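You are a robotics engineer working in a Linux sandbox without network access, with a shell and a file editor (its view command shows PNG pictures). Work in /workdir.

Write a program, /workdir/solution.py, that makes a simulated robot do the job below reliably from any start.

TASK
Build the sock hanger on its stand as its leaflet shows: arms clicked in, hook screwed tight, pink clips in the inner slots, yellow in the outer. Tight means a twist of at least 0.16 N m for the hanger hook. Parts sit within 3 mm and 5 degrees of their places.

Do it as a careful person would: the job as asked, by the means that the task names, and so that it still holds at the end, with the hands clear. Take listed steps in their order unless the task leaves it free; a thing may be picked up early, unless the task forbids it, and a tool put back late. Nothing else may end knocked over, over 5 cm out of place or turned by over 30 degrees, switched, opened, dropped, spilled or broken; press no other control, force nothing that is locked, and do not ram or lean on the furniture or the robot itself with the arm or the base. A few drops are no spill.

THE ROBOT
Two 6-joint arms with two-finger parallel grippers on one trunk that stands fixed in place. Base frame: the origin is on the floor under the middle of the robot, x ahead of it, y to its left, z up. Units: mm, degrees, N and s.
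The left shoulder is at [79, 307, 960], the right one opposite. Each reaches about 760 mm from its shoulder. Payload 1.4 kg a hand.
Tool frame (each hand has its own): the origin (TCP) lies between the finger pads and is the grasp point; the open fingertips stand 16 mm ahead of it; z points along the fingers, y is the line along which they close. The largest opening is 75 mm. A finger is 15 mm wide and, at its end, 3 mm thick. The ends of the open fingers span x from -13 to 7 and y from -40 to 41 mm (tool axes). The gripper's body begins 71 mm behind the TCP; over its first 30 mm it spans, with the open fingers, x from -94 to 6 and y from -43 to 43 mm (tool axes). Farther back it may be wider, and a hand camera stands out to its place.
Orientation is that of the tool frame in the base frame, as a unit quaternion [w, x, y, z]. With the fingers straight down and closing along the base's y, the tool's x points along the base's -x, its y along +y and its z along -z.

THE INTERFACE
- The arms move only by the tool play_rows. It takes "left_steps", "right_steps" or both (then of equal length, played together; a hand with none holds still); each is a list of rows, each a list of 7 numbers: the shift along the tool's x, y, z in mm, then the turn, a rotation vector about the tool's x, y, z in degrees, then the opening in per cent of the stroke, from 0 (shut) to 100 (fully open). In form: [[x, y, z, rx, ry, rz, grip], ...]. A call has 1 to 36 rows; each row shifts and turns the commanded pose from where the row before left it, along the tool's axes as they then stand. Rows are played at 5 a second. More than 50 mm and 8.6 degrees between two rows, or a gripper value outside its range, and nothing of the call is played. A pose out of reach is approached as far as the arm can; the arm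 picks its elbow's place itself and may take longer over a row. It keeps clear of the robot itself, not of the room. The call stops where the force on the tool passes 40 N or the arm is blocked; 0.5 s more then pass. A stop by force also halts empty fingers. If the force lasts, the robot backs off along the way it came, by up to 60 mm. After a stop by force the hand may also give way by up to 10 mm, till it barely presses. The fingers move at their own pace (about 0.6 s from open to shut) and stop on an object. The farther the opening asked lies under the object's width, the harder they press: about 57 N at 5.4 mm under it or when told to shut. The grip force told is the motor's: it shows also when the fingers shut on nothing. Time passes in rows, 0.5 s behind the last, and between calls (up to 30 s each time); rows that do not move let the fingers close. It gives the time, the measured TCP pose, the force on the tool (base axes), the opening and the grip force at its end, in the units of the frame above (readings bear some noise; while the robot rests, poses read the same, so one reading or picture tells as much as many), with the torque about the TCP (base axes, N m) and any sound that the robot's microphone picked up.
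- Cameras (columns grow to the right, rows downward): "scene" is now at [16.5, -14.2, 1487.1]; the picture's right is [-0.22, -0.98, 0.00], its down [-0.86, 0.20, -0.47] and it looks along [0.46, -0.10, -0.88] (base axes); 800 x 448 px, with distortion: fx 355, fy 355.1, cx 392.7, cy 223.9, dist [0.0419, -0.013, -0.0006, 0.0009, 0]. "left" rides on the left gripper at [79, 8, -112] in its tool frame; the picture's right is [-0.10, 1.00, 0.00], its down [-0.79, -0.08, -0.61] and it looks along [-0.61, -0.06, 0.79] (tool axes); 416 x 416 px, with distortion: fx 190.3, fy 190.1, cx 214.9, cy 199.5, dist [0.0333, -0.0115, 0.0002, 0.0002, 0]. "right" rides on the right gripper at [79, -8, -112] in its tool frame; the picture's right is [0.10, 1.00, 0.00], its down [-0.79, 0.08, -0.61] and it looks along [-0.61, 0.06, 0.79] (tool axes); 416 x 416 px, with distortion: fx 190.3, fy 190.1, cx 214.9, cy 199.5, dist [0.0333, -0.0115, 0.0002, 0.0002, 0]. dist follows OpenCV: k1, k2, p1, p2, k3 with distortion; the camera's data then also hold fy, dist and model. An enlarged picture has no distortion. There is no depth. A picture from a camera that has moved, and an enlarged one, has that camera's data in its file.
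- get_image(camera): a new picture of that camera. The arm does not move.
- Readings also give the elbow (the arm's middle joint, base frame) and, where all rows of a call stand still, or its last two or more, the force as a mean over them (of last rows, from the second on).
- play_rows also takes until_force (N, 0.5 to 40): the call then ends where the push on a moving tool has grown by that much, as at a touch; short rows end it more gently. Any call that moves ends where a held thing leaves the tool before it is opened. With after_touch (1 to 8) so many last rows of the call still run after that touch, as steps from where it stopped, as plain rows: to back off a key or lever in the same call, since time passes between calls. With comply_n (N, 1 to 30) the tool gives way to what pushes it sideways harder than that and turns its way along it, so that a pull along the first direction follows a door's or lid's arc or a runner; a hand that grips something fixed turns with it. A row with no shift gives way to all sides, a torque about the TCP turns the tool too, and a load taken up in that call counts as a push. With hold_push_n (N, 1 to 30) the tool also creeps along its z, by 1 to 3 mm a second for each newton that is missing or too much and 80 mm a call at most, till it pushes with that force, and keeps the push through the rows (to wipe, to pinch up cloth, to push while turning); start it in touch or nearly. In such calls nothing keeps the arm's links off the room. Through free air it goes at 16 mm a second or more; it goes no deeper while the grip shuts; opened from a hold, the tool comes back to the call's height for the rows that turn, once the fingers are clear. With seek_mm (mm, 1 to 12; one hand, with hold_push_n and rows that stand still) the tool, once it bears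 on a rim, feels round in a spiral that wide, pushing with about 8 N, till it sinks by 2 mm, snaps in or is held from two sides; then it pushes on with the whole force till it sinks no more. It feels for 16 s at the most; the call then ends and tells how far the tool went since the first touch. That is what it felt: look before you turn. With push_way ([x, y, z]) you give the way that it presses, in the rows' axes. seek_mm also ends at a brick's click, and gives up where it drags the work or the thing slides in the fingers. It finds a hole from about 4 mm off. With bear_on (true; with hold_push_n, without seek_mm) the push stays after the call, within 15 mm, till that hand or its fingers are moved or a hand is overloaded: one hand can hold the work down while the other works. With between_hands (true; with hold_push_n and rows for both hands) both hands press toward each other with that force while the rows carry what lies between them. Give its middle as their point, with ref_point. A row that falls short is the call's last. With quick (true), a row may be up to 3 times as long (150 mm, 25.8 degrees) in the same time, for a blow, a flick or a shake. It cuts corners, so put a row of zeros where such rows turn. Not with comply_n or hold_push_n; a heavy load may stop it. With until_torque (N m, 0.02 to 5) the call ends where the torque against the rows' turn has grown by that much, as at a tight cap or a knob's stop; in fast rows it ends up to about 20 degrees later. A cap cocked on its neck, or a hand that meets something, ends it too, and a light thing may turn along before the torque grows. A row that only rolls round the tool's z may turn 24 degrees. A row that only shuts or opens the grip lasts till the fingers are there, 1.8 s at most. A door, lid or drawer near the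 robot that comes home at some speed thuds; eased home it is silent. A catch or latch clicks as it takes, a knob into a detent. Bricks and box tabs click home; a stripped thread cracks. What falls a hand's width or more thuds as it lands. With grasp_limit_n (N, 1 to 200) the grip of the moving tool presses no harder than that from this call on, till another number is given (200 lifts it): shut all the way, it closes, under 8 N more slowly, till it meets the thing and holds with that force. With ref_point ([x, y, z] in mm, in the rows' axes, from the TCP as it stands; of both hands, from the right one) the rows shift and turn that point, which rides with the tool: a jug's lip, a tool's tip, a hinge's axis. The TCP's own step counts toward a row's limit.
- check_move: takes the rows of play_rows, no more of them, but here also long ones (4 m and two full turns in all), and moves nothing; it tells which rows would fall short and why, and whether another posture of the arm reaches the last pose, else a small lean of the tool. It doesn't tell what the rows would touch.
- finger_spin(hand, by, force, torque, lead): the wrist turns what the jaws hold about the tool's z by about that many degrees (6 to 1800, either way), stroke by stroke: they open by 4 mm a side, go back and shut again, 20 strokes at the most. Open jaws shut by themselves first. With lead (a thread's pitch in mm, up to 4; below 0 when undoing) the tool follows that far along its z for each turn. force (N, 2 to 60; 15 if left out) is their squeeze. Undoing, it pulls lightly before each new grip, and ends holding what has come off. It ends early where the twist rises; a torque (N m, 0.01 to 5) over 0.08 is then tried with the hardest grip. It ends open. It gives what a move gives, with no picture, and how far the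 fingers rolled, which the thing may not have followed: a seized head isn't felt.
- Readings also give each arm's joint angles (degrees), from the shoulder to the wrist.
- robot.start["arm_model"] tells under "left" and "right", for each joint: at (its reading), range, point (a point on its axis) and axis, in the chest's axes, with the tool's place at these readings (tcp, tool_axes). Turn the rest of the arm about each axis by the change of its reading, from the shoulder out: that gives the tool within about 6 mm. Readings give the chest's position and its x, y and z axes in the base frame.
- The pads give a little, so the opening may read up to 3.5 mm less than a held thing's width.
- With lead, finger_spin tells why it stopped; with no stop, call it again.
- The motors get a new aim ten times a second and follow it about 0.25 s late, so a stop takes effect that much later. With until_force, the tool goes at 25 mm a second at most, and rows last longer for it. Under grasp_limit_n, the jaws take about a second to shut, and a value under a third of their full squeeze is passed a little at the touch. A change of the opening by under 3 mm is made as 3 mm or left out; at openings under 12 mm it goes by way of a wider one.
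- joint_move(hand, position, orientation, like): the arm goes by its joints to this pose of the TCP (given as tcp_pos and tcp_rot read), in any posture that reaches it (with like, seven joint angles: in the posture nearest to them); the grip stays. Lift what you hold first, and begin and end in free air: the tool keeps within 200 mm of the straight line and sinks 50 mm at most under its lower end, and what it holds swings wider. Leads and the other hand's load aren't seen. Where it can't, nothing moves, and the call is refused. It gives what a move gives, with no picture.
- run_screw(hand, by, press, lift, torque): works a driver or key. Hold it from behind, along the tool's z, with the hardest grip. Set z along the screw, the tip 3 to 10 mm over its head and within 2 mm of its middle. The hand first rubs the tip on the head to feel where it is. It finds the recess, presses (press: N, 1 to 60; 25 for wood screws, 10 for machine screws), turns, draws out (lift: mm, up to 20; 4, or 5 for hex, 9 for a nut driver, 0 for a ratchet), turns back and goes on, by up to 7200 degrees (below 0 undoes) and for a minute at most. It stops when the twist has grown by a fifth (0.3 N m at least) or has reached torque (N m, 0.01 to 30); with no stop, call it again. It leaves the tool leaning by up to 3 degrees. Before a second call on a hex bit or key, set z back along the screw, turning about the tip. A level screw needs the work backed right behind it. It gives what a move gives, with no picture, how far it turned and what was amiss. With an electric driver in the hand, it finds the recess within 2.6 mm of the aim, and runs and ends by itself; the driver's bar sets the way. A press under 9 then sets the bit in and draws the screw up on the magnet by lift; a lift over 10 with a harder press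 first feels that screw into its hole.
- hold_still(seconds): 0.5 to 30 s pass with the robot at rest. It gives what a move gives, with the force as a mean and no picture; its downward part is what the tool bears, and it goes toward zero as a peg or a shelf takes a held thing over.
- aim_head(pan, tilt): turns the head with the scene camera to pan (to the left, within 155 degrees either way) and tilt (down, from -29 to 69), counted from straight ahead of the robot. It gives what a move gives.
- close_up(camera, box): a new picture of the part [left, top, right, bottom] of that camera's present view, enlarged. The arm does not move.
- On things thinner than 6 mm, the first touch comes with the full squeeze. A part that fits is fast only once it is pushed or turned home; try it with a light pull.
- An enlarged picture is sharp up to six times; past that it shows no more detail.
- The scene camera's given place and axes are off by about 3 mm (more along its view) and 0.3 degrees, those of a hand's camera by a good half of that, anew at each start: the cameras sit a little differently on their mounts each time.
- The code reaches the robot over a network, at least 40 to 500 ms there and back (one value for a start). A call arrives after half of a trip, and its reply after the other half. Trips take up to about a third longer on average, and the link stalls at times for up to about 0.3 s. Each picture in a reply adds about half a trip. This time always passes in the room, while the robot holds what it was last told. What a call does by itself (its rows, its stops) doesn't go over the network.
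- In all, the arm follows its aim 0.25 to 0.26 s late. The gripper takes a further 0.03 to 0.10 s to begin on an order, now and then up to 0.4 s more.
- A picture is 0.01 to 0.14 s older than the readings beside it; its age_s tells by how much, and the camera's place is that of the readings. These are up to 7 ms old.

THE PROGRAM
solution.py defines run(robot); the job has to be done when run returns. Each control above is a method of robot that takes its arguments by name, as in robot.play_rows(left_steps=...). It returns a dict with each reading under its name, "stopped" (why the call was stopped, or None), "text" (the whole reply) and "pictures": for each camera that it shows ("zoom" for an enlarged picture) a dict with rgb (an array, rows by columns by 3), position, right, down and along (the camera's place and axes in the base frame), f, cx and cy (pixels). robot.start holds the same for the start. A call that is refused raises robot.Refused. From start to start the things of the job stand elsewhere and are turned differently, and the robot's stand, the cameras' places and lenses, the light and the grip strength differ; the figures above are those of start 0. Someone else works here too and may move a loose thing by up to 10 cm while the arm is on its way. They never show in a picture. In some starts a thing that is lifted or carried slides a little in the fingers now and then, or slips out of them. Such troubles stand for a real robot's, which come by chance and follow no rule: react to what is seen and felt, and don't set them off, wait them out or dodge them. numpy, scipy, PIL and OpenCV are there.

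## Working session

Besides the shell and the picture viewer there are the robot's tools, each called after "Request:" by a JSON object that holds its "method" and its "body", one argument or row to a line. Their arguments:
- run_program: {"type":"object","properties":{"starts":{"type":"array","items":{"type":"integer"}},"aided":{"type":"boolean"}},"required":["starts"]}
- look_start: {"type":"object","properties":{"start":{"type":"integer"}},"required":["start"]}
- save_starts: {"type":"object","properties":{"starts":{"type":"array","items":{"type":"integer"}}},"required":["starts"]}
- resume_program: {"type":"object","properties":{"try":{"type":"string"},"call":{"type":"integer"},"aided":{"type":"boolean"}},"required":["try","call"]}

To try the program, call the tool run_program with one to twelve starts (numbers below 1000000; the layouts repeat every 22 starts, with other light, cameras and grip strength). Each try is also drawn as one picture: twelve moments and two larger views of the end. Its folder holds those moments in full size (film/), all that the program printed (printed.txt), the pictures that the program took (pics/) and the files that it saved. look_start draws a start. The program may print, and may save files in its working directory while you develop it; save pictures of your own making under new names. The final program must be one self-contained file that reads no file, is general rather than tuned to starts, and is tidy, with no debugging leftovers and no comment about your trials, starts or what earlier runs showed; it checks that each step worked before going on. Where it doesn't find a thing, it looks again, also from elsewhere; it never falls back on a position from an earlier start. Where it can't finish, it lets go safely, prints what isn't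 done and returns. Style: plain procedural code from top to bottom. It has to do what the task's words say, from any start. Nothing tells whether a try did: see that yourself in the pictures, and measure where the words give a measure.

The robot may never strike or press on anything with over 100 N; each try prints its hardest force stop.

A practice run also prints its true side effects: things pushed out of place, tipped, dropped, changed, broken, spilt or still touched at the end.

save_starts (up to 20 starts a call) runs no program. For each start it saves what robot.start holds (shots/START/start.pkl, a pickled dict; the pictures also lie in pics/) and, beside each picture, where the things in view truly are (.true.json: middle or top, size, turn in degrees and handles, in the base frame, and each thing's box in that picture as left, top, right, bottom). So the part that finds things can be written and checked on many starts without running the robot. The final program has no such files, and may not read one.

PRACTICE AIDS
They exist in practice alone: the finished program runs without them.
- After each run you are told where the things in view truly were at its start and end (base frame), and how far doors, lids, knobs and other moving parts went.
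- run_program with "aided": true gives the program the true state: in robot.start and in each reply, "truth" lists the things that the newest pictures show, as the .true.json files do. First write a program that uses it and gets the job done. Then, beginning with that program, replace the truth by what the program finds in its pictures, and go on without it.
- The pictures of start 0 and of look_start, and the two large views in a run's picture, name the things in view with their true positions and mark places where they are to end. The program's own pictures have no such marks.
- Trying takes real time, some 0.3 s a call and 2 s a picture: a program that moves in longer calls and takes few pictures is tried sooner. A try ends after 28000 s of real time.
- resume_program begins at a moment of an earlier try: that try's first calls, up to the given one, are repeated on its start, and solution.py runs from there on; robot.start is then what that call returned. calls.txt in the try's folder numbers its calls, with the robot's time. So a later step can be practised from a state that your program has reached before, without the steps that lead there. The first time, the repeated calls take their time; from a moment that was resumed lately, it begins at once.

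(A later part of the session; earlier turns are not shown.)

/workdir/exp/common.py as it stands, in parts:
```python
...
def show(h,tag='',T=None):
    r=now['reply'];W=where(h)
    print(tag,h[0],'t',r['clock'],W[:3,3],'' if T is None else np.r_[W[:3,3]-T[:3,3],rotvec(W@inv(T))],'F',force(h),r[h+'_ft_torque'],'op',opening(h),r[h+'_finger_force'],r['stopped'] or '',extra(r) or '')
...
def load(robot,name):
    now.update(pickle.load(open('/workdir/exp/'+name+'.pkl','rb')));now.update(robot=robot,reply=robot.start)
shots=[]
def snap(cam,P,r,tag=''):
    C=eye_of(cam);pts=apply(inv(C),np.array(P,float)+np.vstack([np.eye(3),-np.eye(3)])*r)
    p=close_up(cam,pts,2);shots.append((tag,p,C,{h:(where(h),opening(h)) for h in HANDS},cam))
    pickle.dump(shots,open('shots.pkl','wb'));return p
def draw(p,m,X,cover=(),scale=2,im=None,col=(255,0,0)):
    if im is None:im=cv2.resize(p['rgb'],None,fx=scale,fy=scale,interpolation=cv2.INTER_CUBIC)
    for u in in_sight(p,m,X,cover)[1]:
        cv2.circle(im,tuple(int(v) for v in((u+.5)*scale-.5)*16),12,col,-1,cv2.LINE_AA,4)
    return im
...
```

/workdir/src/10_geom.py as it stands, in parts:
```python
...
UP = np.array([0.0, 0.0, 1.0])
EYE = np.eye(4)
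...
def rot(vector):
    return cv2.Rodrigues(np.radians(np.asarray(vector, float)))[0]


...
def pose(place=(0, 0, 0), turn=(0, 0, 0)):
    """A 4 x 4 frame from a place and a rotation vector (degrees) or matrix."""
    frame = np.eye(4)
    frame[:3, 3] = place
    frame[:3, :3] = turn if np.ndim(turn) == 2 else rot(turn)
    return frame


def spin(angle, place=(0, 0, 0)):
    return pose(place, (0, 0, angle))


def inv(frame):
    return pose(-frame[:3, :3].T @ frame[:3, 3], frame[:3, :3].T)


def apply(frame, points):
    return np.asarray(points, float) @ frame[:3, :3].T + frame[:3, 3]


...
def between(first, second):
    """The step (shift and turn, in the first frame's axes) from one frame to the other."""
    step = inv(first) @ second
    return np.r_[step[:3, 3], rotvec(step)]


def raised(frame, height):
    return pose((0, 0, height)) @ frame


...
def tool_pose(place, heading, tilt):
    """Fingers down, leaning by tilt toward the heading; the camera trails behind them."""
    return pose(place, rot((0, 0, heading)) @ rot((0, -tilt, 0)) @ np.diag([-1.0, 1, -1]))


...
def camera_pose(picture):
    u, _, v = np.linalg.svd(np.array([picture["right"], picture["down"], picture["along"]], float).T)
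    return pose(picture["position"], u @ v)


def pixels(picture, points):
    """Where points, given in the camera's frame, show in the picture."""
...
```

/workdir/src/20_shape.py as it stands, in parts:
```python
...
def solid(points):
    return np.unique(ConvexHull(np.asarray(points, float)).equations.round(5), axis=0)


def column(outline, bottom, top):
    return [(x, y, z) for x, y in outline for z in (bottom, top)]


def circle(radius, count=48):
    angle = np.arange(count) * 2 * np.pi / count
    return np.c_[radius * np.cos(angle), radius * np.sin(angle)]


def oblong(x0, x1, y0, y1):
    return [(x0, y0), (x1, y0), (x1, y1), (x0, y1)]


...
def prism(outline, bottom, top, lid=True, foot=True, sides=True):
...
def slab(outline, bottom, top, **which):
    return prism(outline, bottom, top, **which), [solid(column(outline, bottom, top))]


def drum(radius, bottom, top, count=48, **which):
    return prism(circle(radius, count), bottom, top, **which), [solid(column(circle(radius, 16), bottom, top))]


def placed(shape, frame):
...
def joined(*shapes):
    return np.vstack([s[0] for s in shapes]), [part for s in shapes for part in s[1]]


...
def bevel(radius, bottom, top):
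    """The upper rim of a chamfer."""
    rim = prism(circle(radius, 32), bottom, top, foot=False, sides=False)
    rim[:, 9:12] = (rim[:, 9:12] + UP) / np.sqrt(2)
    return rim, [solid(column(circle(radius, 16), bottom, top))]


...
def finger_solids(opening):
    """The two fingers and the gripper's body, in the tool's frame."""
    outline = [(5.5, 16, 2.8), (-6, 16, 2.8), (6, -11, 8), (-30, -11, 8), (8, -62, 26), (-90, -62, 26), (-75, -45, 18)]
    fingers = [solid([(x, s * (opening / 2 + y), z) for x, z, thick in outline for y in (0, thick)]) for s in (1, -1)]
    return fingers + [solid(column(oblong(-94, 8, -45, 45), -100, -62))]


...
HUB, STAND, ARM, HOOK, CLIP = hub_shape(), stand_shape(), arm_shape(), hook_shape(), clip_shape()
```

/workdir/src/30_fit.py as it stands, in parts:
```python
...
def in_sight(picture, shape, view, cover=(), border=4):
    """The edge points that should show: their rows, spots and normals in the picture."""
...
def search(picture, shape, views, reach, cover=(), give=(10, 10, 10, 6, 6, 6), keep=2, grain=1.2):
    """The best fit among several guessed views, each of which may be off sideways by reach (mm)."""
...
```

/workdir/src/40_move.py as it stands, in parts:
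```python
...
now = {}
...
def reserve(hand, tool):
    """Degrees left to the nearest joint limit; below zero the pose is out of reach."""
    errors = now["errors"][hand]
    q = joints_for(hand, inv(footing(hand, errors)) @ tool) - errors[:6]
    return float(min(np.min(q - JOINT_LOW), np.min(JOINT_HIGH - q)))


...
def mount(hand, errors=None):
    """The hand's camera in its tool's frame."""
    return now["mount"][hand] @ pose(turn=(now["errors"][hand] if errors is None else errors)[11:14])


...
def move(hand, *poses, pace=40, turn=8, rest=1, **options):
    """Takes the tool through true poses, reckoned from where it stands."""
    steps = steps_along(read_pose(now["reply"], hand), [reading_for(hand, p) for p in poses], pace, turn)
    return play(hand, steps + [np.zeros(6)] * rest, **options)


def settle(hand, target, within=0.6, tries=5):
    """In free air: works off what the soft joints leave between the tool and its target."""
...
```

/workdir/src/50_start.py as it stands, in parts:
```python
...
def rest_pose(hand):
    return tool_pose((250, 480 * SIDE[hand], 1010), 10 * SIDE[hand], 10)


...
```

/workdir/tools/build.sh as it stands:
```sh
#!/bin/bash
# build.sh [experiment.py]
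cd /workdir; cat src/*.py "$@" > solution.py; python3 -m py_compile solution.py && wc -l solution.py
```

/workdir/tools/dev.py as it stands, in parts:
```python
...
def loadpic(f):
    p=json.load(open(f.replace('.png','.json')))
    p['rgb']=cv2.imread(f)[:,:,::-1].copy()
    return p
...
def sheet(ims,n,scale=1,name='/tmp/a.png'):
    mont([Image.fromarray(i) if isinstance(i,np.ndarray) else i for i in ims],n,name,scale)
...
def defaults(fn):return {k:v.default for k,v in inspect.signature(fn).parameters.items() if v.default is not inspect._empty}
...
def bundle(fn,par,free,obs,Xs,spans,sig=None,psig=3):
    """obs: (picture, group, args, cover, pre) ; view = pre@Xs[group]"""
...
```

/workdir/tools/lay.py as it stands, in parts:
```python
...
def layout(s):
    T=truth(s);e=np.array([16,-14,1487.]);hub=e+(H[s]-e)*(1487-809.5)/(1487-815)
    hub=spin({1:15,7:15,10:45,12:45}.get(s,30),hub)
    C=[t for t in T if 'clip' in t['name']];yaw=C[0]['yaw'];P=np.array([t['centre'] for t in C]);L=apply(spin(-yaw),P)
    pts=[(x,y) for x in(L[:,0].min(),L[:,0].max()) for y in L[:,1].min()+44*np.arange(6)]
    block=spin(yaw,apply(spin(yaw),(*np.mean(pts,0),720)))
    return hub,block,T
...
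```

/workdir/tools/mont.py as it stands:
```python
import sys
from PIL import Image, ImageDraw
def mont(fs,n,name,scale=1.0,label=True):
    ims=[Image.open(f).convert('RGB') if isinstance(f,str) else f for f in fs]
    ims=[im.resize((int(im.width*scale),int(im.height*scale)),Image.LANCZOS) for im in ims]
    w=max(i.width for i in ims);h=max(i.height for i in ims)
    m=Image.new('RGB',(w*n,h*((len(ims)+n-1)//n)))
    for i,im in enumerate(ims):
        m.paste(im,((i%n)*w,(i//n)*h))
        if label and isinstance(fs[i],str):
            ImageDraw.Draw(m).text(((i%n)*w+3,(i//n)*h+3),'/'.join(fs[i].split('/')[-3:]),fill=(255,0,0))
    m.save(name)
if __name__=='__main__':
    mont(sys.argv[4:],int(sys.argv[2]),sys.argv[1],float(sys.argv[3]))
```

```bash
cd /workdir; cat > /tmp/t.py <<'EOF'
exec(open('/workdir/tools/dev.py').read())
L=pickle.load(open('runs/012_start18/log.pkl','rb'));print([ (t['f'],t['rgb'].shape) for t in L['tiles']])
sheet([t['rgb'] for t in L['tiles']],2,1.1)
EOF
python3 /tmp/t.py
```

```text
[(1069.3, (448, 800, 3)), (1068.6, (448, 800, 3)), (1066.8, (448, 800, 3)), (1066.2, (448, 800, 3))]
```

View /tmp/a.png

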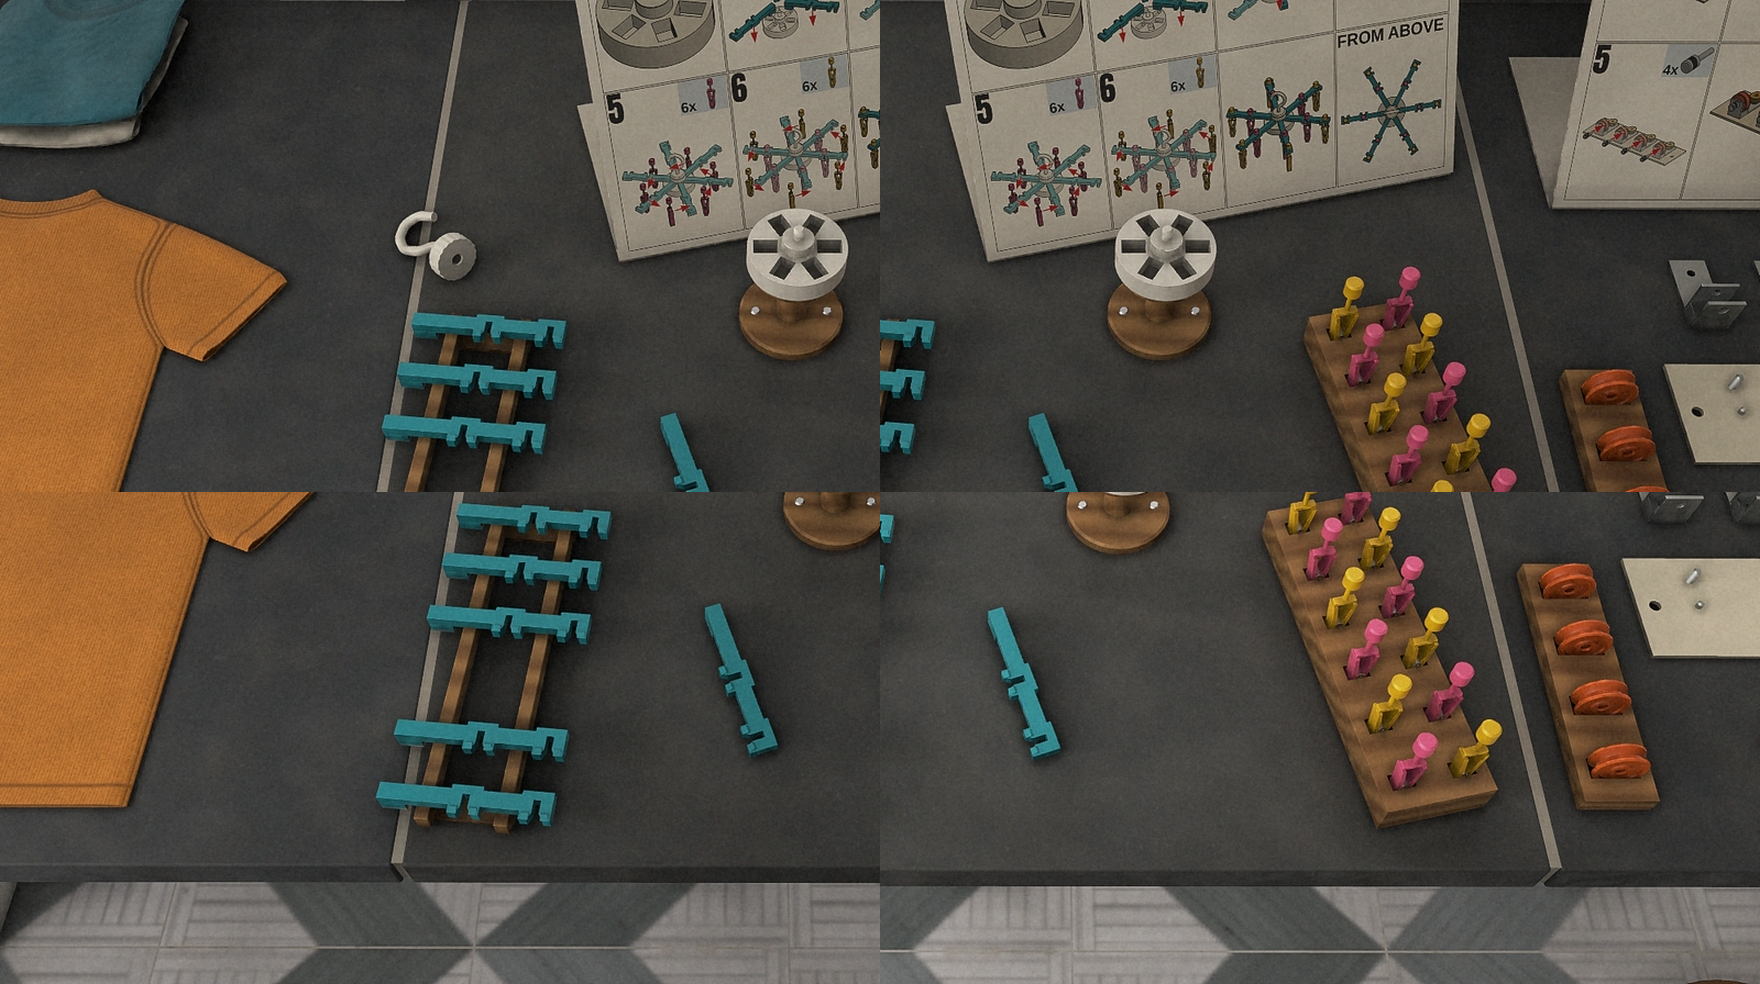

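```bash
cd /workdir; cat > tools/t8.py <<'EOF'
exec(open('/workdir/tools/lay.py').read().split("if __name__")[0])
def clip(R=6.5,h1=10.7,R2=5,h2=12.25,r=1.8,zc=-19.6,zd=-23.9,cx=8.6,cy=2.5,w=4.85,zf=-74,x1=8.85,x2=6.1,x3=5.75,z3=-49.4,x4=6.2,z4=-62.5,x5=3.85,x6=1.7,z6=-47.4):
    outline = [(x6,z6), (0.3, -53), (0.3, zf), (x5, zf), (x4,z4), (x3,z3), (x1, zd+.5), (x2, zd+.5)]
    edges = prism(outline, -w, w)
    solids = [solid(column(part, -w,w)) for part in ([outline[0]] + outline[5:], outline[:6])]
    leg = placed((edges[(edges[:, 0] > 1.) | (edges[:, 1] < zf+.01)], solids), pose(turn=(90, 0, 0)))
    return joined(drum(R, 0, h1, 32), bevel(R2,h1,h2), drum(r, zc, 0, 16, lid=False, foot=False),slab(oblong(-cx,cx,-cy,cy), zd, zc), leg, placed(leg, spin(180)))
def block(W=44,L=132,top=30,hx=8,hy=6.5):
    hole=prism(oblong(-hx,hx,-hy,hy),top-1,top,foot=False,sides=False);hole[:,9:12]=UP
    return joined(slab(oblong(-W,W,-L,L),0,top),*[placed((hole,[]),pose((x,y,0))) for x in(-22,22) for y in range(-110,111,44)])
obs=[];Xs=[];sig=[];ims=[]
for r,s in(('011',0),('012',12),('012',18),('012',7),('012',21)):
    L=pickle.load(open(f'runs/{r}_start{s}/log.pkl','rb'));hub,B,T=layout(s)
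    clips=joined(*[placed(CLIP,pose((x,y,80.5))) for x in(-22,22) for y in range(-110,111,44)])
    for t in L['tiles']:
        V=inv(camera_pose(t))@B
        if len(in_sight(t,clips,V)[0])>2500:
            f=search(t,clips,[V],8,give=(5,5,5,.3,.3,1));print(s,f['share'],between(V,f['view']))
            obs.append((t,len(Xs),(),placed(clips,f['view'])[1],EYE));Xs.append(f['view']);break
par,X,D=bundle(block,defaults(block),['W','L','top','hx','hy'],obs,Xs,[8,6,4,3,2,2],[[.1,.1,.1,.01,.01,.1]]*len(Xs))
sheet([draw(o[0],block(**par),x,o[3],1) for o,x in zip(obs,X)][:4],2,1)
EOF
python3 tools/t8.py
```

```text
0 0.8210939860985191 [-2.32 -0.5   0.8  -0.27  0.03  0.64]
12 0.7947019867549668 [-2.63  2.97  2.09 -0.03  0.05  0.02]
18 0.7682075157964748 [-5.78  1.47  3.12  0.08  0.23  0.23]
7 0.7464476021314387 [ 1.17 -4.84  0.81 -0.46  0.23  0.15]
21 0.7496726891856507 [-7.66 -3.53  7.21 -0.16  0.35  0.25]
{'W': 39.9, 'L': 129.97, 'top': 29.74, 'hx': 8.63, 'hy': 5.79} share 0.98
```

```bash
cd /workdir
cat > exp/m8.py <<'EOF'
def run(robot):
    load(robot,'s7');h='left';now['width'][h]=0;now['width']['right']=75
    move('right',rest_pose('right'))
    B=spin(-68,(514,-102,720))
    for y,d in((-40,50),(-75,60)):
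        T=B@tool_pose((-55,y,12),25,40)@pose((0,0,-16));print(reserve(h,T))
        move(h,raised(T,150),raised(T,30),T);settle(h,T,1)
        for i in range(1,d//10+2):
            move(h,pose(B[:3,0]*10*i)@T,pace=5);show(h,i)
        move(h,pose(B[:3,0]*(10*i-20))@T,raised(pose(B[:3,0]*(10*i-20))@T,150))
        B=pose(B[:3,0]*45)@B
    move(h,rest_pose(h))
EOF
tools/build.sh exp/common.py exp/m8.py
```

```text
719 solution.py
```

Request:
{"method": "run_program", "body": {
  "starts": [7]
}}

```text
start 7: the program ran to its end; ended at 38 s after 24 calls; force stops 0; side effects: none; picture: runs/023_start7/film.png
truly, at the start (base frame, mm): hanger arm middle [244.0, 93.0, 738.0], turned -41.0 degrees; pink hanger clip middle [424.0, -115.0, 769.0], turned -68.0 degrees; yellow hanger clip middle [441.0, -156.0, 769.0], turned -68.0 degrees; hanger arm middle [275.0, 129.0, 738.0], turned -41.0 degrees; pink hanger clip middle [482.0, -139.0, 769.0], turned -68.0 degrees; yellow hanger clip middle [465.0, -99.0, 769.0], turned -68.0 degrees; hanger arm middle [307.0, 165.0, 738.0], turned -41.0 degrees; pink hanger clip middle [506.0, -82.0, 769.0], turned -68.0 degrees; yellow hanger clip middle [522.0, -123.0, 769.0], turned -68.0 degrees; hanger arm middle [338.0, 201.0, 738.0], turned -41.0 degrees; pink hanger clip middle [563.0, -106.0, 769.0], turned -68.0 degrees; yellow hanger clip middle [546.0, -65.0, 769.0], turned -68.0 degrees; hanger arm middle [370.0, 237.0, 738.0], turned -41.0 degrees; pink hanger clip middle [587.0, -48.0, 769.0], turned -68.0 degrees; yellow hanger clip middle [604.0, -89.0, 769.0], turned -68.0 degrees; hanger arm middle [402.0, 273.0, 738.0], turned -41.0 degrees
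truly, at the end (base frame, mm): hanger arm middle [244.0, 93.0, 738.0], turned -41.0 degrees; pink hanger clip middle [475.0, -211.0, 769.0], turned -44.0 degrees; yellow hanger clip middle [507.0, -242.0, 769.0], turned -44.0 degrees; hanger arm middle [275.0, 129.0, 738.0], turned -41.0 degrees; pink hanger clip middle [538.0, -210.0, 769.0], turned -44.0 degrees; yellow hanger clip middle [506.0, -179.0, 769.0], turned -44.0 degrees; hanger arm middle [307.0, 165.0, 738.0], turned -41.0 degrees; pink hanger clip middle [537.0, -147.0, 769.0], turned -44.0 degrees; yellow hanger clip middle [569.0, -179.0, 769.0], turned -44.0 degrees; hanger arm middle [338.0, 201.0, 738.0], turned -41.0 degrees; pink hanger clip middle [599.0, -147.0, 769.0], turned -43.0 degrees; yellow hanger clip middle [567.0, -116.0, 769.0], turned -44.0 degrees; hanger arm middle [370.0, 237.0, 738.0], turned -41.0 degrees; pink hanger clip middle [597.0, -83.0, 769.0], turned -43.0 degrees; yellow hanger clip middle [629.0, -114.0, 769.0], turned -43.0 degrees; hanger arm middle [402.0, 273.0, 738.0], turned -41.0 degrees
69.44891801918081
1 l t 11.2 [453.91 -69.1  748.37]  F [-3.4  3.9  2.2] [-0.02, -0.08, -0.06] op 0.0 37.5  
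2 l t 12.5 [453.74 -72.32 741.19]  F [-3.5  5.9  1.3] [-0.03, -0.04, -0.02] op 0.0 37.5  
3 l t 14.1 [460.45 -86.43 744.28]  F [-4.4  4.7  1.9] [-0.04, -0.04, 0.0] op 0.0 37.2  
4 l t 15.5 [463.05 -96.8  744.2 ]  F [-5.1  5.9  2. ] [-0.04, -0.07, -0.04] op 0.0 37.7  
5 l t 16.8 [ 468.01 -105.55  744.69]  F [ 0.5 -0.1  0. ] [0.02, 0.04, -0.01] op 0.0 37.9  
6 l t 18.0 [ 470.51 -114.34  743.83]  F [-4.5  5.5  2.6] [0.02, 0.0, 0.0] op 0.0 37.6  
64.75575095625894
1 l t 24.0 [ 438.37 -122.97  742.84]  F [-4.2  4.4  2.5] [-0.05, -0.02, -0.07] op 0.0 38.1  
2 l t 25.2 [ 440.45 -132.01  744.44]  F [-2.6  4.8  1.4] [-0.02, -0.02, -0.03] op 0.0 37.3  
3 l t 26.6 [ 441.91 -138.09  740.17]  F [-4.   6.2  1.6] [-0.03, -0.06, 0.0] op 0.0 37.4  
4 l t 28.1 [ 448.01 -150.59  744.8 ]  F [-6.6  9.3  2.4] [-0.02, -0.05, -0.03] op 0.0 37.6  
5 l t 29.4 [ 452.09 -158.8   745.12]  F [-4.8  6.   2.5] [0.01, -0.06, -0.01] op 0.0 38.0  
6 l t 30.9 [ 455.17 -170.77  745.38]  F [-5.4  6.1  1.5] [-0.02, -0.06, -0.07] op 0.0 37.6  
7 l t 32.1 [ 460.26 -178.57  742.69]  F [-5.8  7.   1.8] [0.01, -0.04, -0.01] op 0.0 38.3
```

```bash
cd /workdir
cat > exp/m9.py <<'EOF'
def run(robot):
    load(robot,'s7');h='left';now['width'][h]=30;now['width']['right']=75
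    move('right',rest_pose('right'));now['reply']=robot.aim_head(pan=10,tilt=50);now['scene']=camera_pose(robot.get_image(camera='scene')['pictures']['scene'])
    for T in(pose((380,120,1150),rot((0,0,0))@rot((0,-40,0))@rot((0,0,-90))@np.diag([-1.,1,-1]))@EYE,tool_pose((400,0,1120),-90,60),pose((400,0,1150),rot((0,50,0))@rot((0,0,-90))@rot((0,-60,0))@np.diag([-1.,1,-1])),pose((400,0,1150),rot((0,-50,0))@rot((0,0,-90))@rot((0,-10,0))@np.diag([-1.,1,-1]))):
        print(reserve(h,T))
        if reserve(h,T)>5:move(h,T,rest=2);snap('scene',apply(T,(0,0,-90)),150,'hand')
    move(h,rest_pose(h))
EOF
tools/build.sh exp/common.py exp/m9.py
```

```text
714 solution.py
```

Request:
{"method": "resume_program", "body": {
  "try": "runs/023_start7",
  "call": 24
}}

```text
start 7: the program ran to its end; ended at 54 s after 10 calls; force stops 0; side effects: none; picture: runs/024_start7/film.png
truly, at the start (base frame, mm): hanger arm middle [244.0, 93.0, 738.0], turned -41.0 degrees; pink hanger clip middle [424.0, -115.0, 769.0], turned -68.0 degrees; yellow hanger clip middle [441.0, -156.0, 769.0], turned -68.0 degrees; hanger arm middle [275.0, 129.0, 738.0], turned -41.0 degrees; pink hanger clip middle [482.0, -139.0, 769.0], turned -68.0 degrees; yellow hanger clip middle [465.0, -99.0, 769.0], turned -68.0 degrees; hanger arm middle [307.0, 165.0, 738.0], turned -41.0 degrees; pink hanger clip middle [506.0, -82.0, 769.0], turned -68.0 degrees; yellow hanger clip middle [522.0, -123.0, 769.0], turned -68.0 degrees; hanger arm middle [338.0, 201.0, 738.0], turned -41.0 degrees; pink hanger clip middle [563.0, -106.0, 769.0], turned -68.0 degrees; yellow hanger clip middle [546.0, -65.0, 769.0], turned -68.0 degrees; hanger arm middle [370.0, 237.0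, 738.0], turned -41.0 degrees; pink hanger clip middle [587.0, -48.0, 769.0], turned -68.0 degrees; yellow hanger clip middle [604.0, -89.0, 769.0], turned -68.0 degrees; hanger arm middle [402.0, 273.0, 738.0], turned -41.0 degrees
truly, at the end (base frame, mm): hanger arm middle [244.0, 93.0, 738.0], turned -41.0 degrees; pink hanger clip middle [475.0, -211.0, 769.0], turned -44.0 degrees; yellow hanger clip middle [507.0, -242.0, 769.0], turned -44.0 degrees; hanger arm middle [275.0, 129.0, 738.0], turned -41.0 degrees; pink hanger clip middle [538.0, -210.0, 769.0], turned -44.0 degrees; yellow hanger clip middle [506.0, -179.0, 769.0], turned -44.0 degrees; hanger arm middle [307.0, 165.0, 738.0], turned -41.0 degrees; pink hanger clip middle [537.0, -147.0, 769.0], turned -44.0 degrees; yellow hanger clip middle [569.0, -179.0, 769.0], turned -44.0 degrees; hanger arm middle [338.0, 201.0, 738.0], turned -41.0 degrees; pink hanger clip middle [599.0, -147.0, 769.0], turned -43.0 degrees; yellow hanger clip middle [567.0, -116.0, 769.0], turned -44.0 degrees; hanger arm middle [370.0, 237.0, 738.0], turned -41.0 degrees; pink hanger clip middle [597.0, -83.0, 769.0], turned -43.0 degrees; yellow hanger clip middle [629.0, -114.0, 769.0], turned -43.0 degrees; hanger arm middle [402.0, 273.0, 738.0], turned -41.0 degrees
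15.627491108654127
33.23590214161938
-53.52744905515474
31.213494445645694
```

```bash
cd /workdir; cat > tools/t9.py <<'EOF'
exec(open('/workdir/tools/dev.py').read())
S=pickle.load(open('runs/024_start7/shots.pkl','rb'));ims=[]
for tag,p,C,W,cam in S:
    im=(255*(p['rgb']/255.)**.55).astype(np.uint8);V=inv(C)@W['left'][0];op=W['left'][1]
    def box(P,col):
        u=pixels(p,apply(V,P)).astype(np.int32);cv2.polylines(im,[cv2.convexHull(u)],True,col,1)
    outline = [(5.5, 16, 2.8), (-6, 16, 2.8), (6, -11, 8), (-30, -11, 8), (8, -62, 26), (-90, -62, 26), (-75, -45, 18)]
    for s in(1,-1):box([(x, s * (op / 2 + y), z) for x, z, thick in outline for y in (0, thick)],(255,0,0))
    box(column(oblong(-94,8,-45,45),-101,-62),(0,255,0));box(column(circle(36,16)-(44,0),-200,-101),(0,255,255))
    box(apply(pose((79,8,-112),(0,-37.7,0)),column(oblong(-15,15,-15,15),-28,2)),(255,255,0));ims.append(im)
sheet(ims,2,1)
EOF
python3 tools/t9.py && echo ok
```

```text
ok
```

View /tmp/a.png

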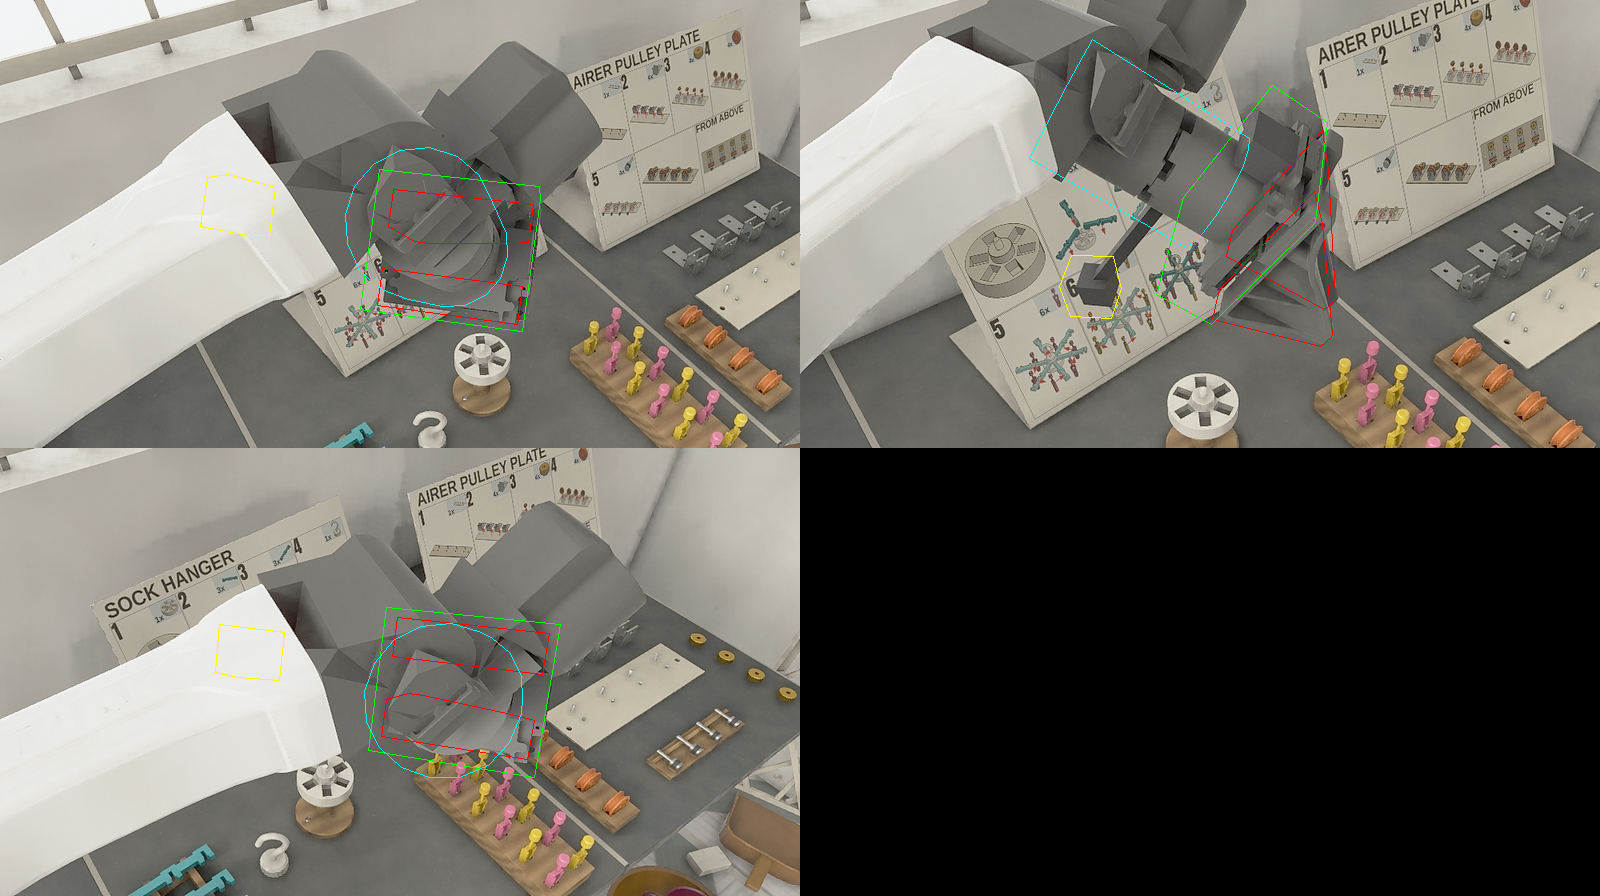

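```bash
cd /workdir; cat > tools/t10.py <<'EOF'
exec(open('/workdir/tools/t8.py').read().split("obs=[]")[0])
exec(open('/workdir/tools/t8.py').read().split("obs=[]")[0])
now.update(pickle.load(open('exp/s7.pkl','rb')))
obs=[];Xs=[]
def add(f,G,op):
    p=loadpic(f);V=inv(mount('right'))@inv(G);cov=[s@mount('right') for s in finger_solids(op)]
    r=search(p,CLIP,[V],4,cov,(3,3,3,4,4,5));print(f,r['share']);obs.append((p,len(Xs),(),cov,EYE));Xs.append(r['view'])
f19=sorted(glob.glob('runs/019_start7/pics/*.png'));f20=sorted(glob.glob('runs/020_start7/pics/*.png'))
G=tool_pose((0,0,3),88,35)@pose((-5.5,0,-16));G2=tool_pose((0,0,3),80,52)@pose((-5.5,0,-16))
for i in(3,4,6):add(f19[i],G,11.5)
for i in(3,4,6,15,16,18):add(f20[i],G2,11.5)
par,X,D=bundle(clip,defaults(clip),['h1','R2','h2','r','zc','zd','cx','cy','w','zf','x1','x2','x3','z3','x4','z4','x5','x6','z6'],obs,Xs,[8,6,4,3,2,2],[[3,3,3,3,3,3]]*len(Xs),psig=1)
print(D[:3])
sheet([draw(o[0],clip(**par),x,o[3],1.5) for o,x in zip(obs,X)][::3],3,1)
EOF
python3 tools/t10.py
```

```text
runs/019_start7/pics/595_zoom.png 0.8156996587030717
runs/019_start7/pics/600_zoom.png 0.7928802588996764
runs/019_start7/pics/608_zoom.png 0.8063380281690141
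runs/020_start7/pics/595_zoom.png 0.7473684210526316
runs/020_start7/pics/601_zoom.png 0.7508771929824561
runs/020_start7/pics/609_zoom.png 0.7359154929577465
runs/020_start7/pics/643_zoom.png 0.8013937282229965
runs/020_start7/pics/651_zoom.png 0.6526315789473685
runs/020_start7/pics/658_zoom.png 0.7587412587412588Traceback (most recent call last):
  File "/workdir/tools/t10.py", line 12, in <module>
    par,X,D=bundle(clip,defaults(clip),['h1','R2','h2','r','zc','zd','cx','cy','w','zf','x1','x2','x3','z3','x4','z4','x5','x6','z6'],obs,Xs,[8,6,4,3,2,2],[[3,3,3,3,3,3]]*len(Xs),psig=1)
            ~~~~~~^^^^^^^^^^^^^^^^^^^^^^^^^^^^^^^^^^^^^^^^^^^^^^^^^^^^^^^^^^^^^^^^^^^^^^^^^^^^^^^^^^^^^^^^^^^^^^^^^^^^^^^^^^^^^^^^^^^^^^^^^^^^^^^^^^^^^^^^^^^^^^^^^^^^^^^^^^^^^^^^^^^^^^^^
  File "<string>", line 35, in bundle
ValueError: operands could not be broadcast together with shapes (1124,3) (1120,3) 
```

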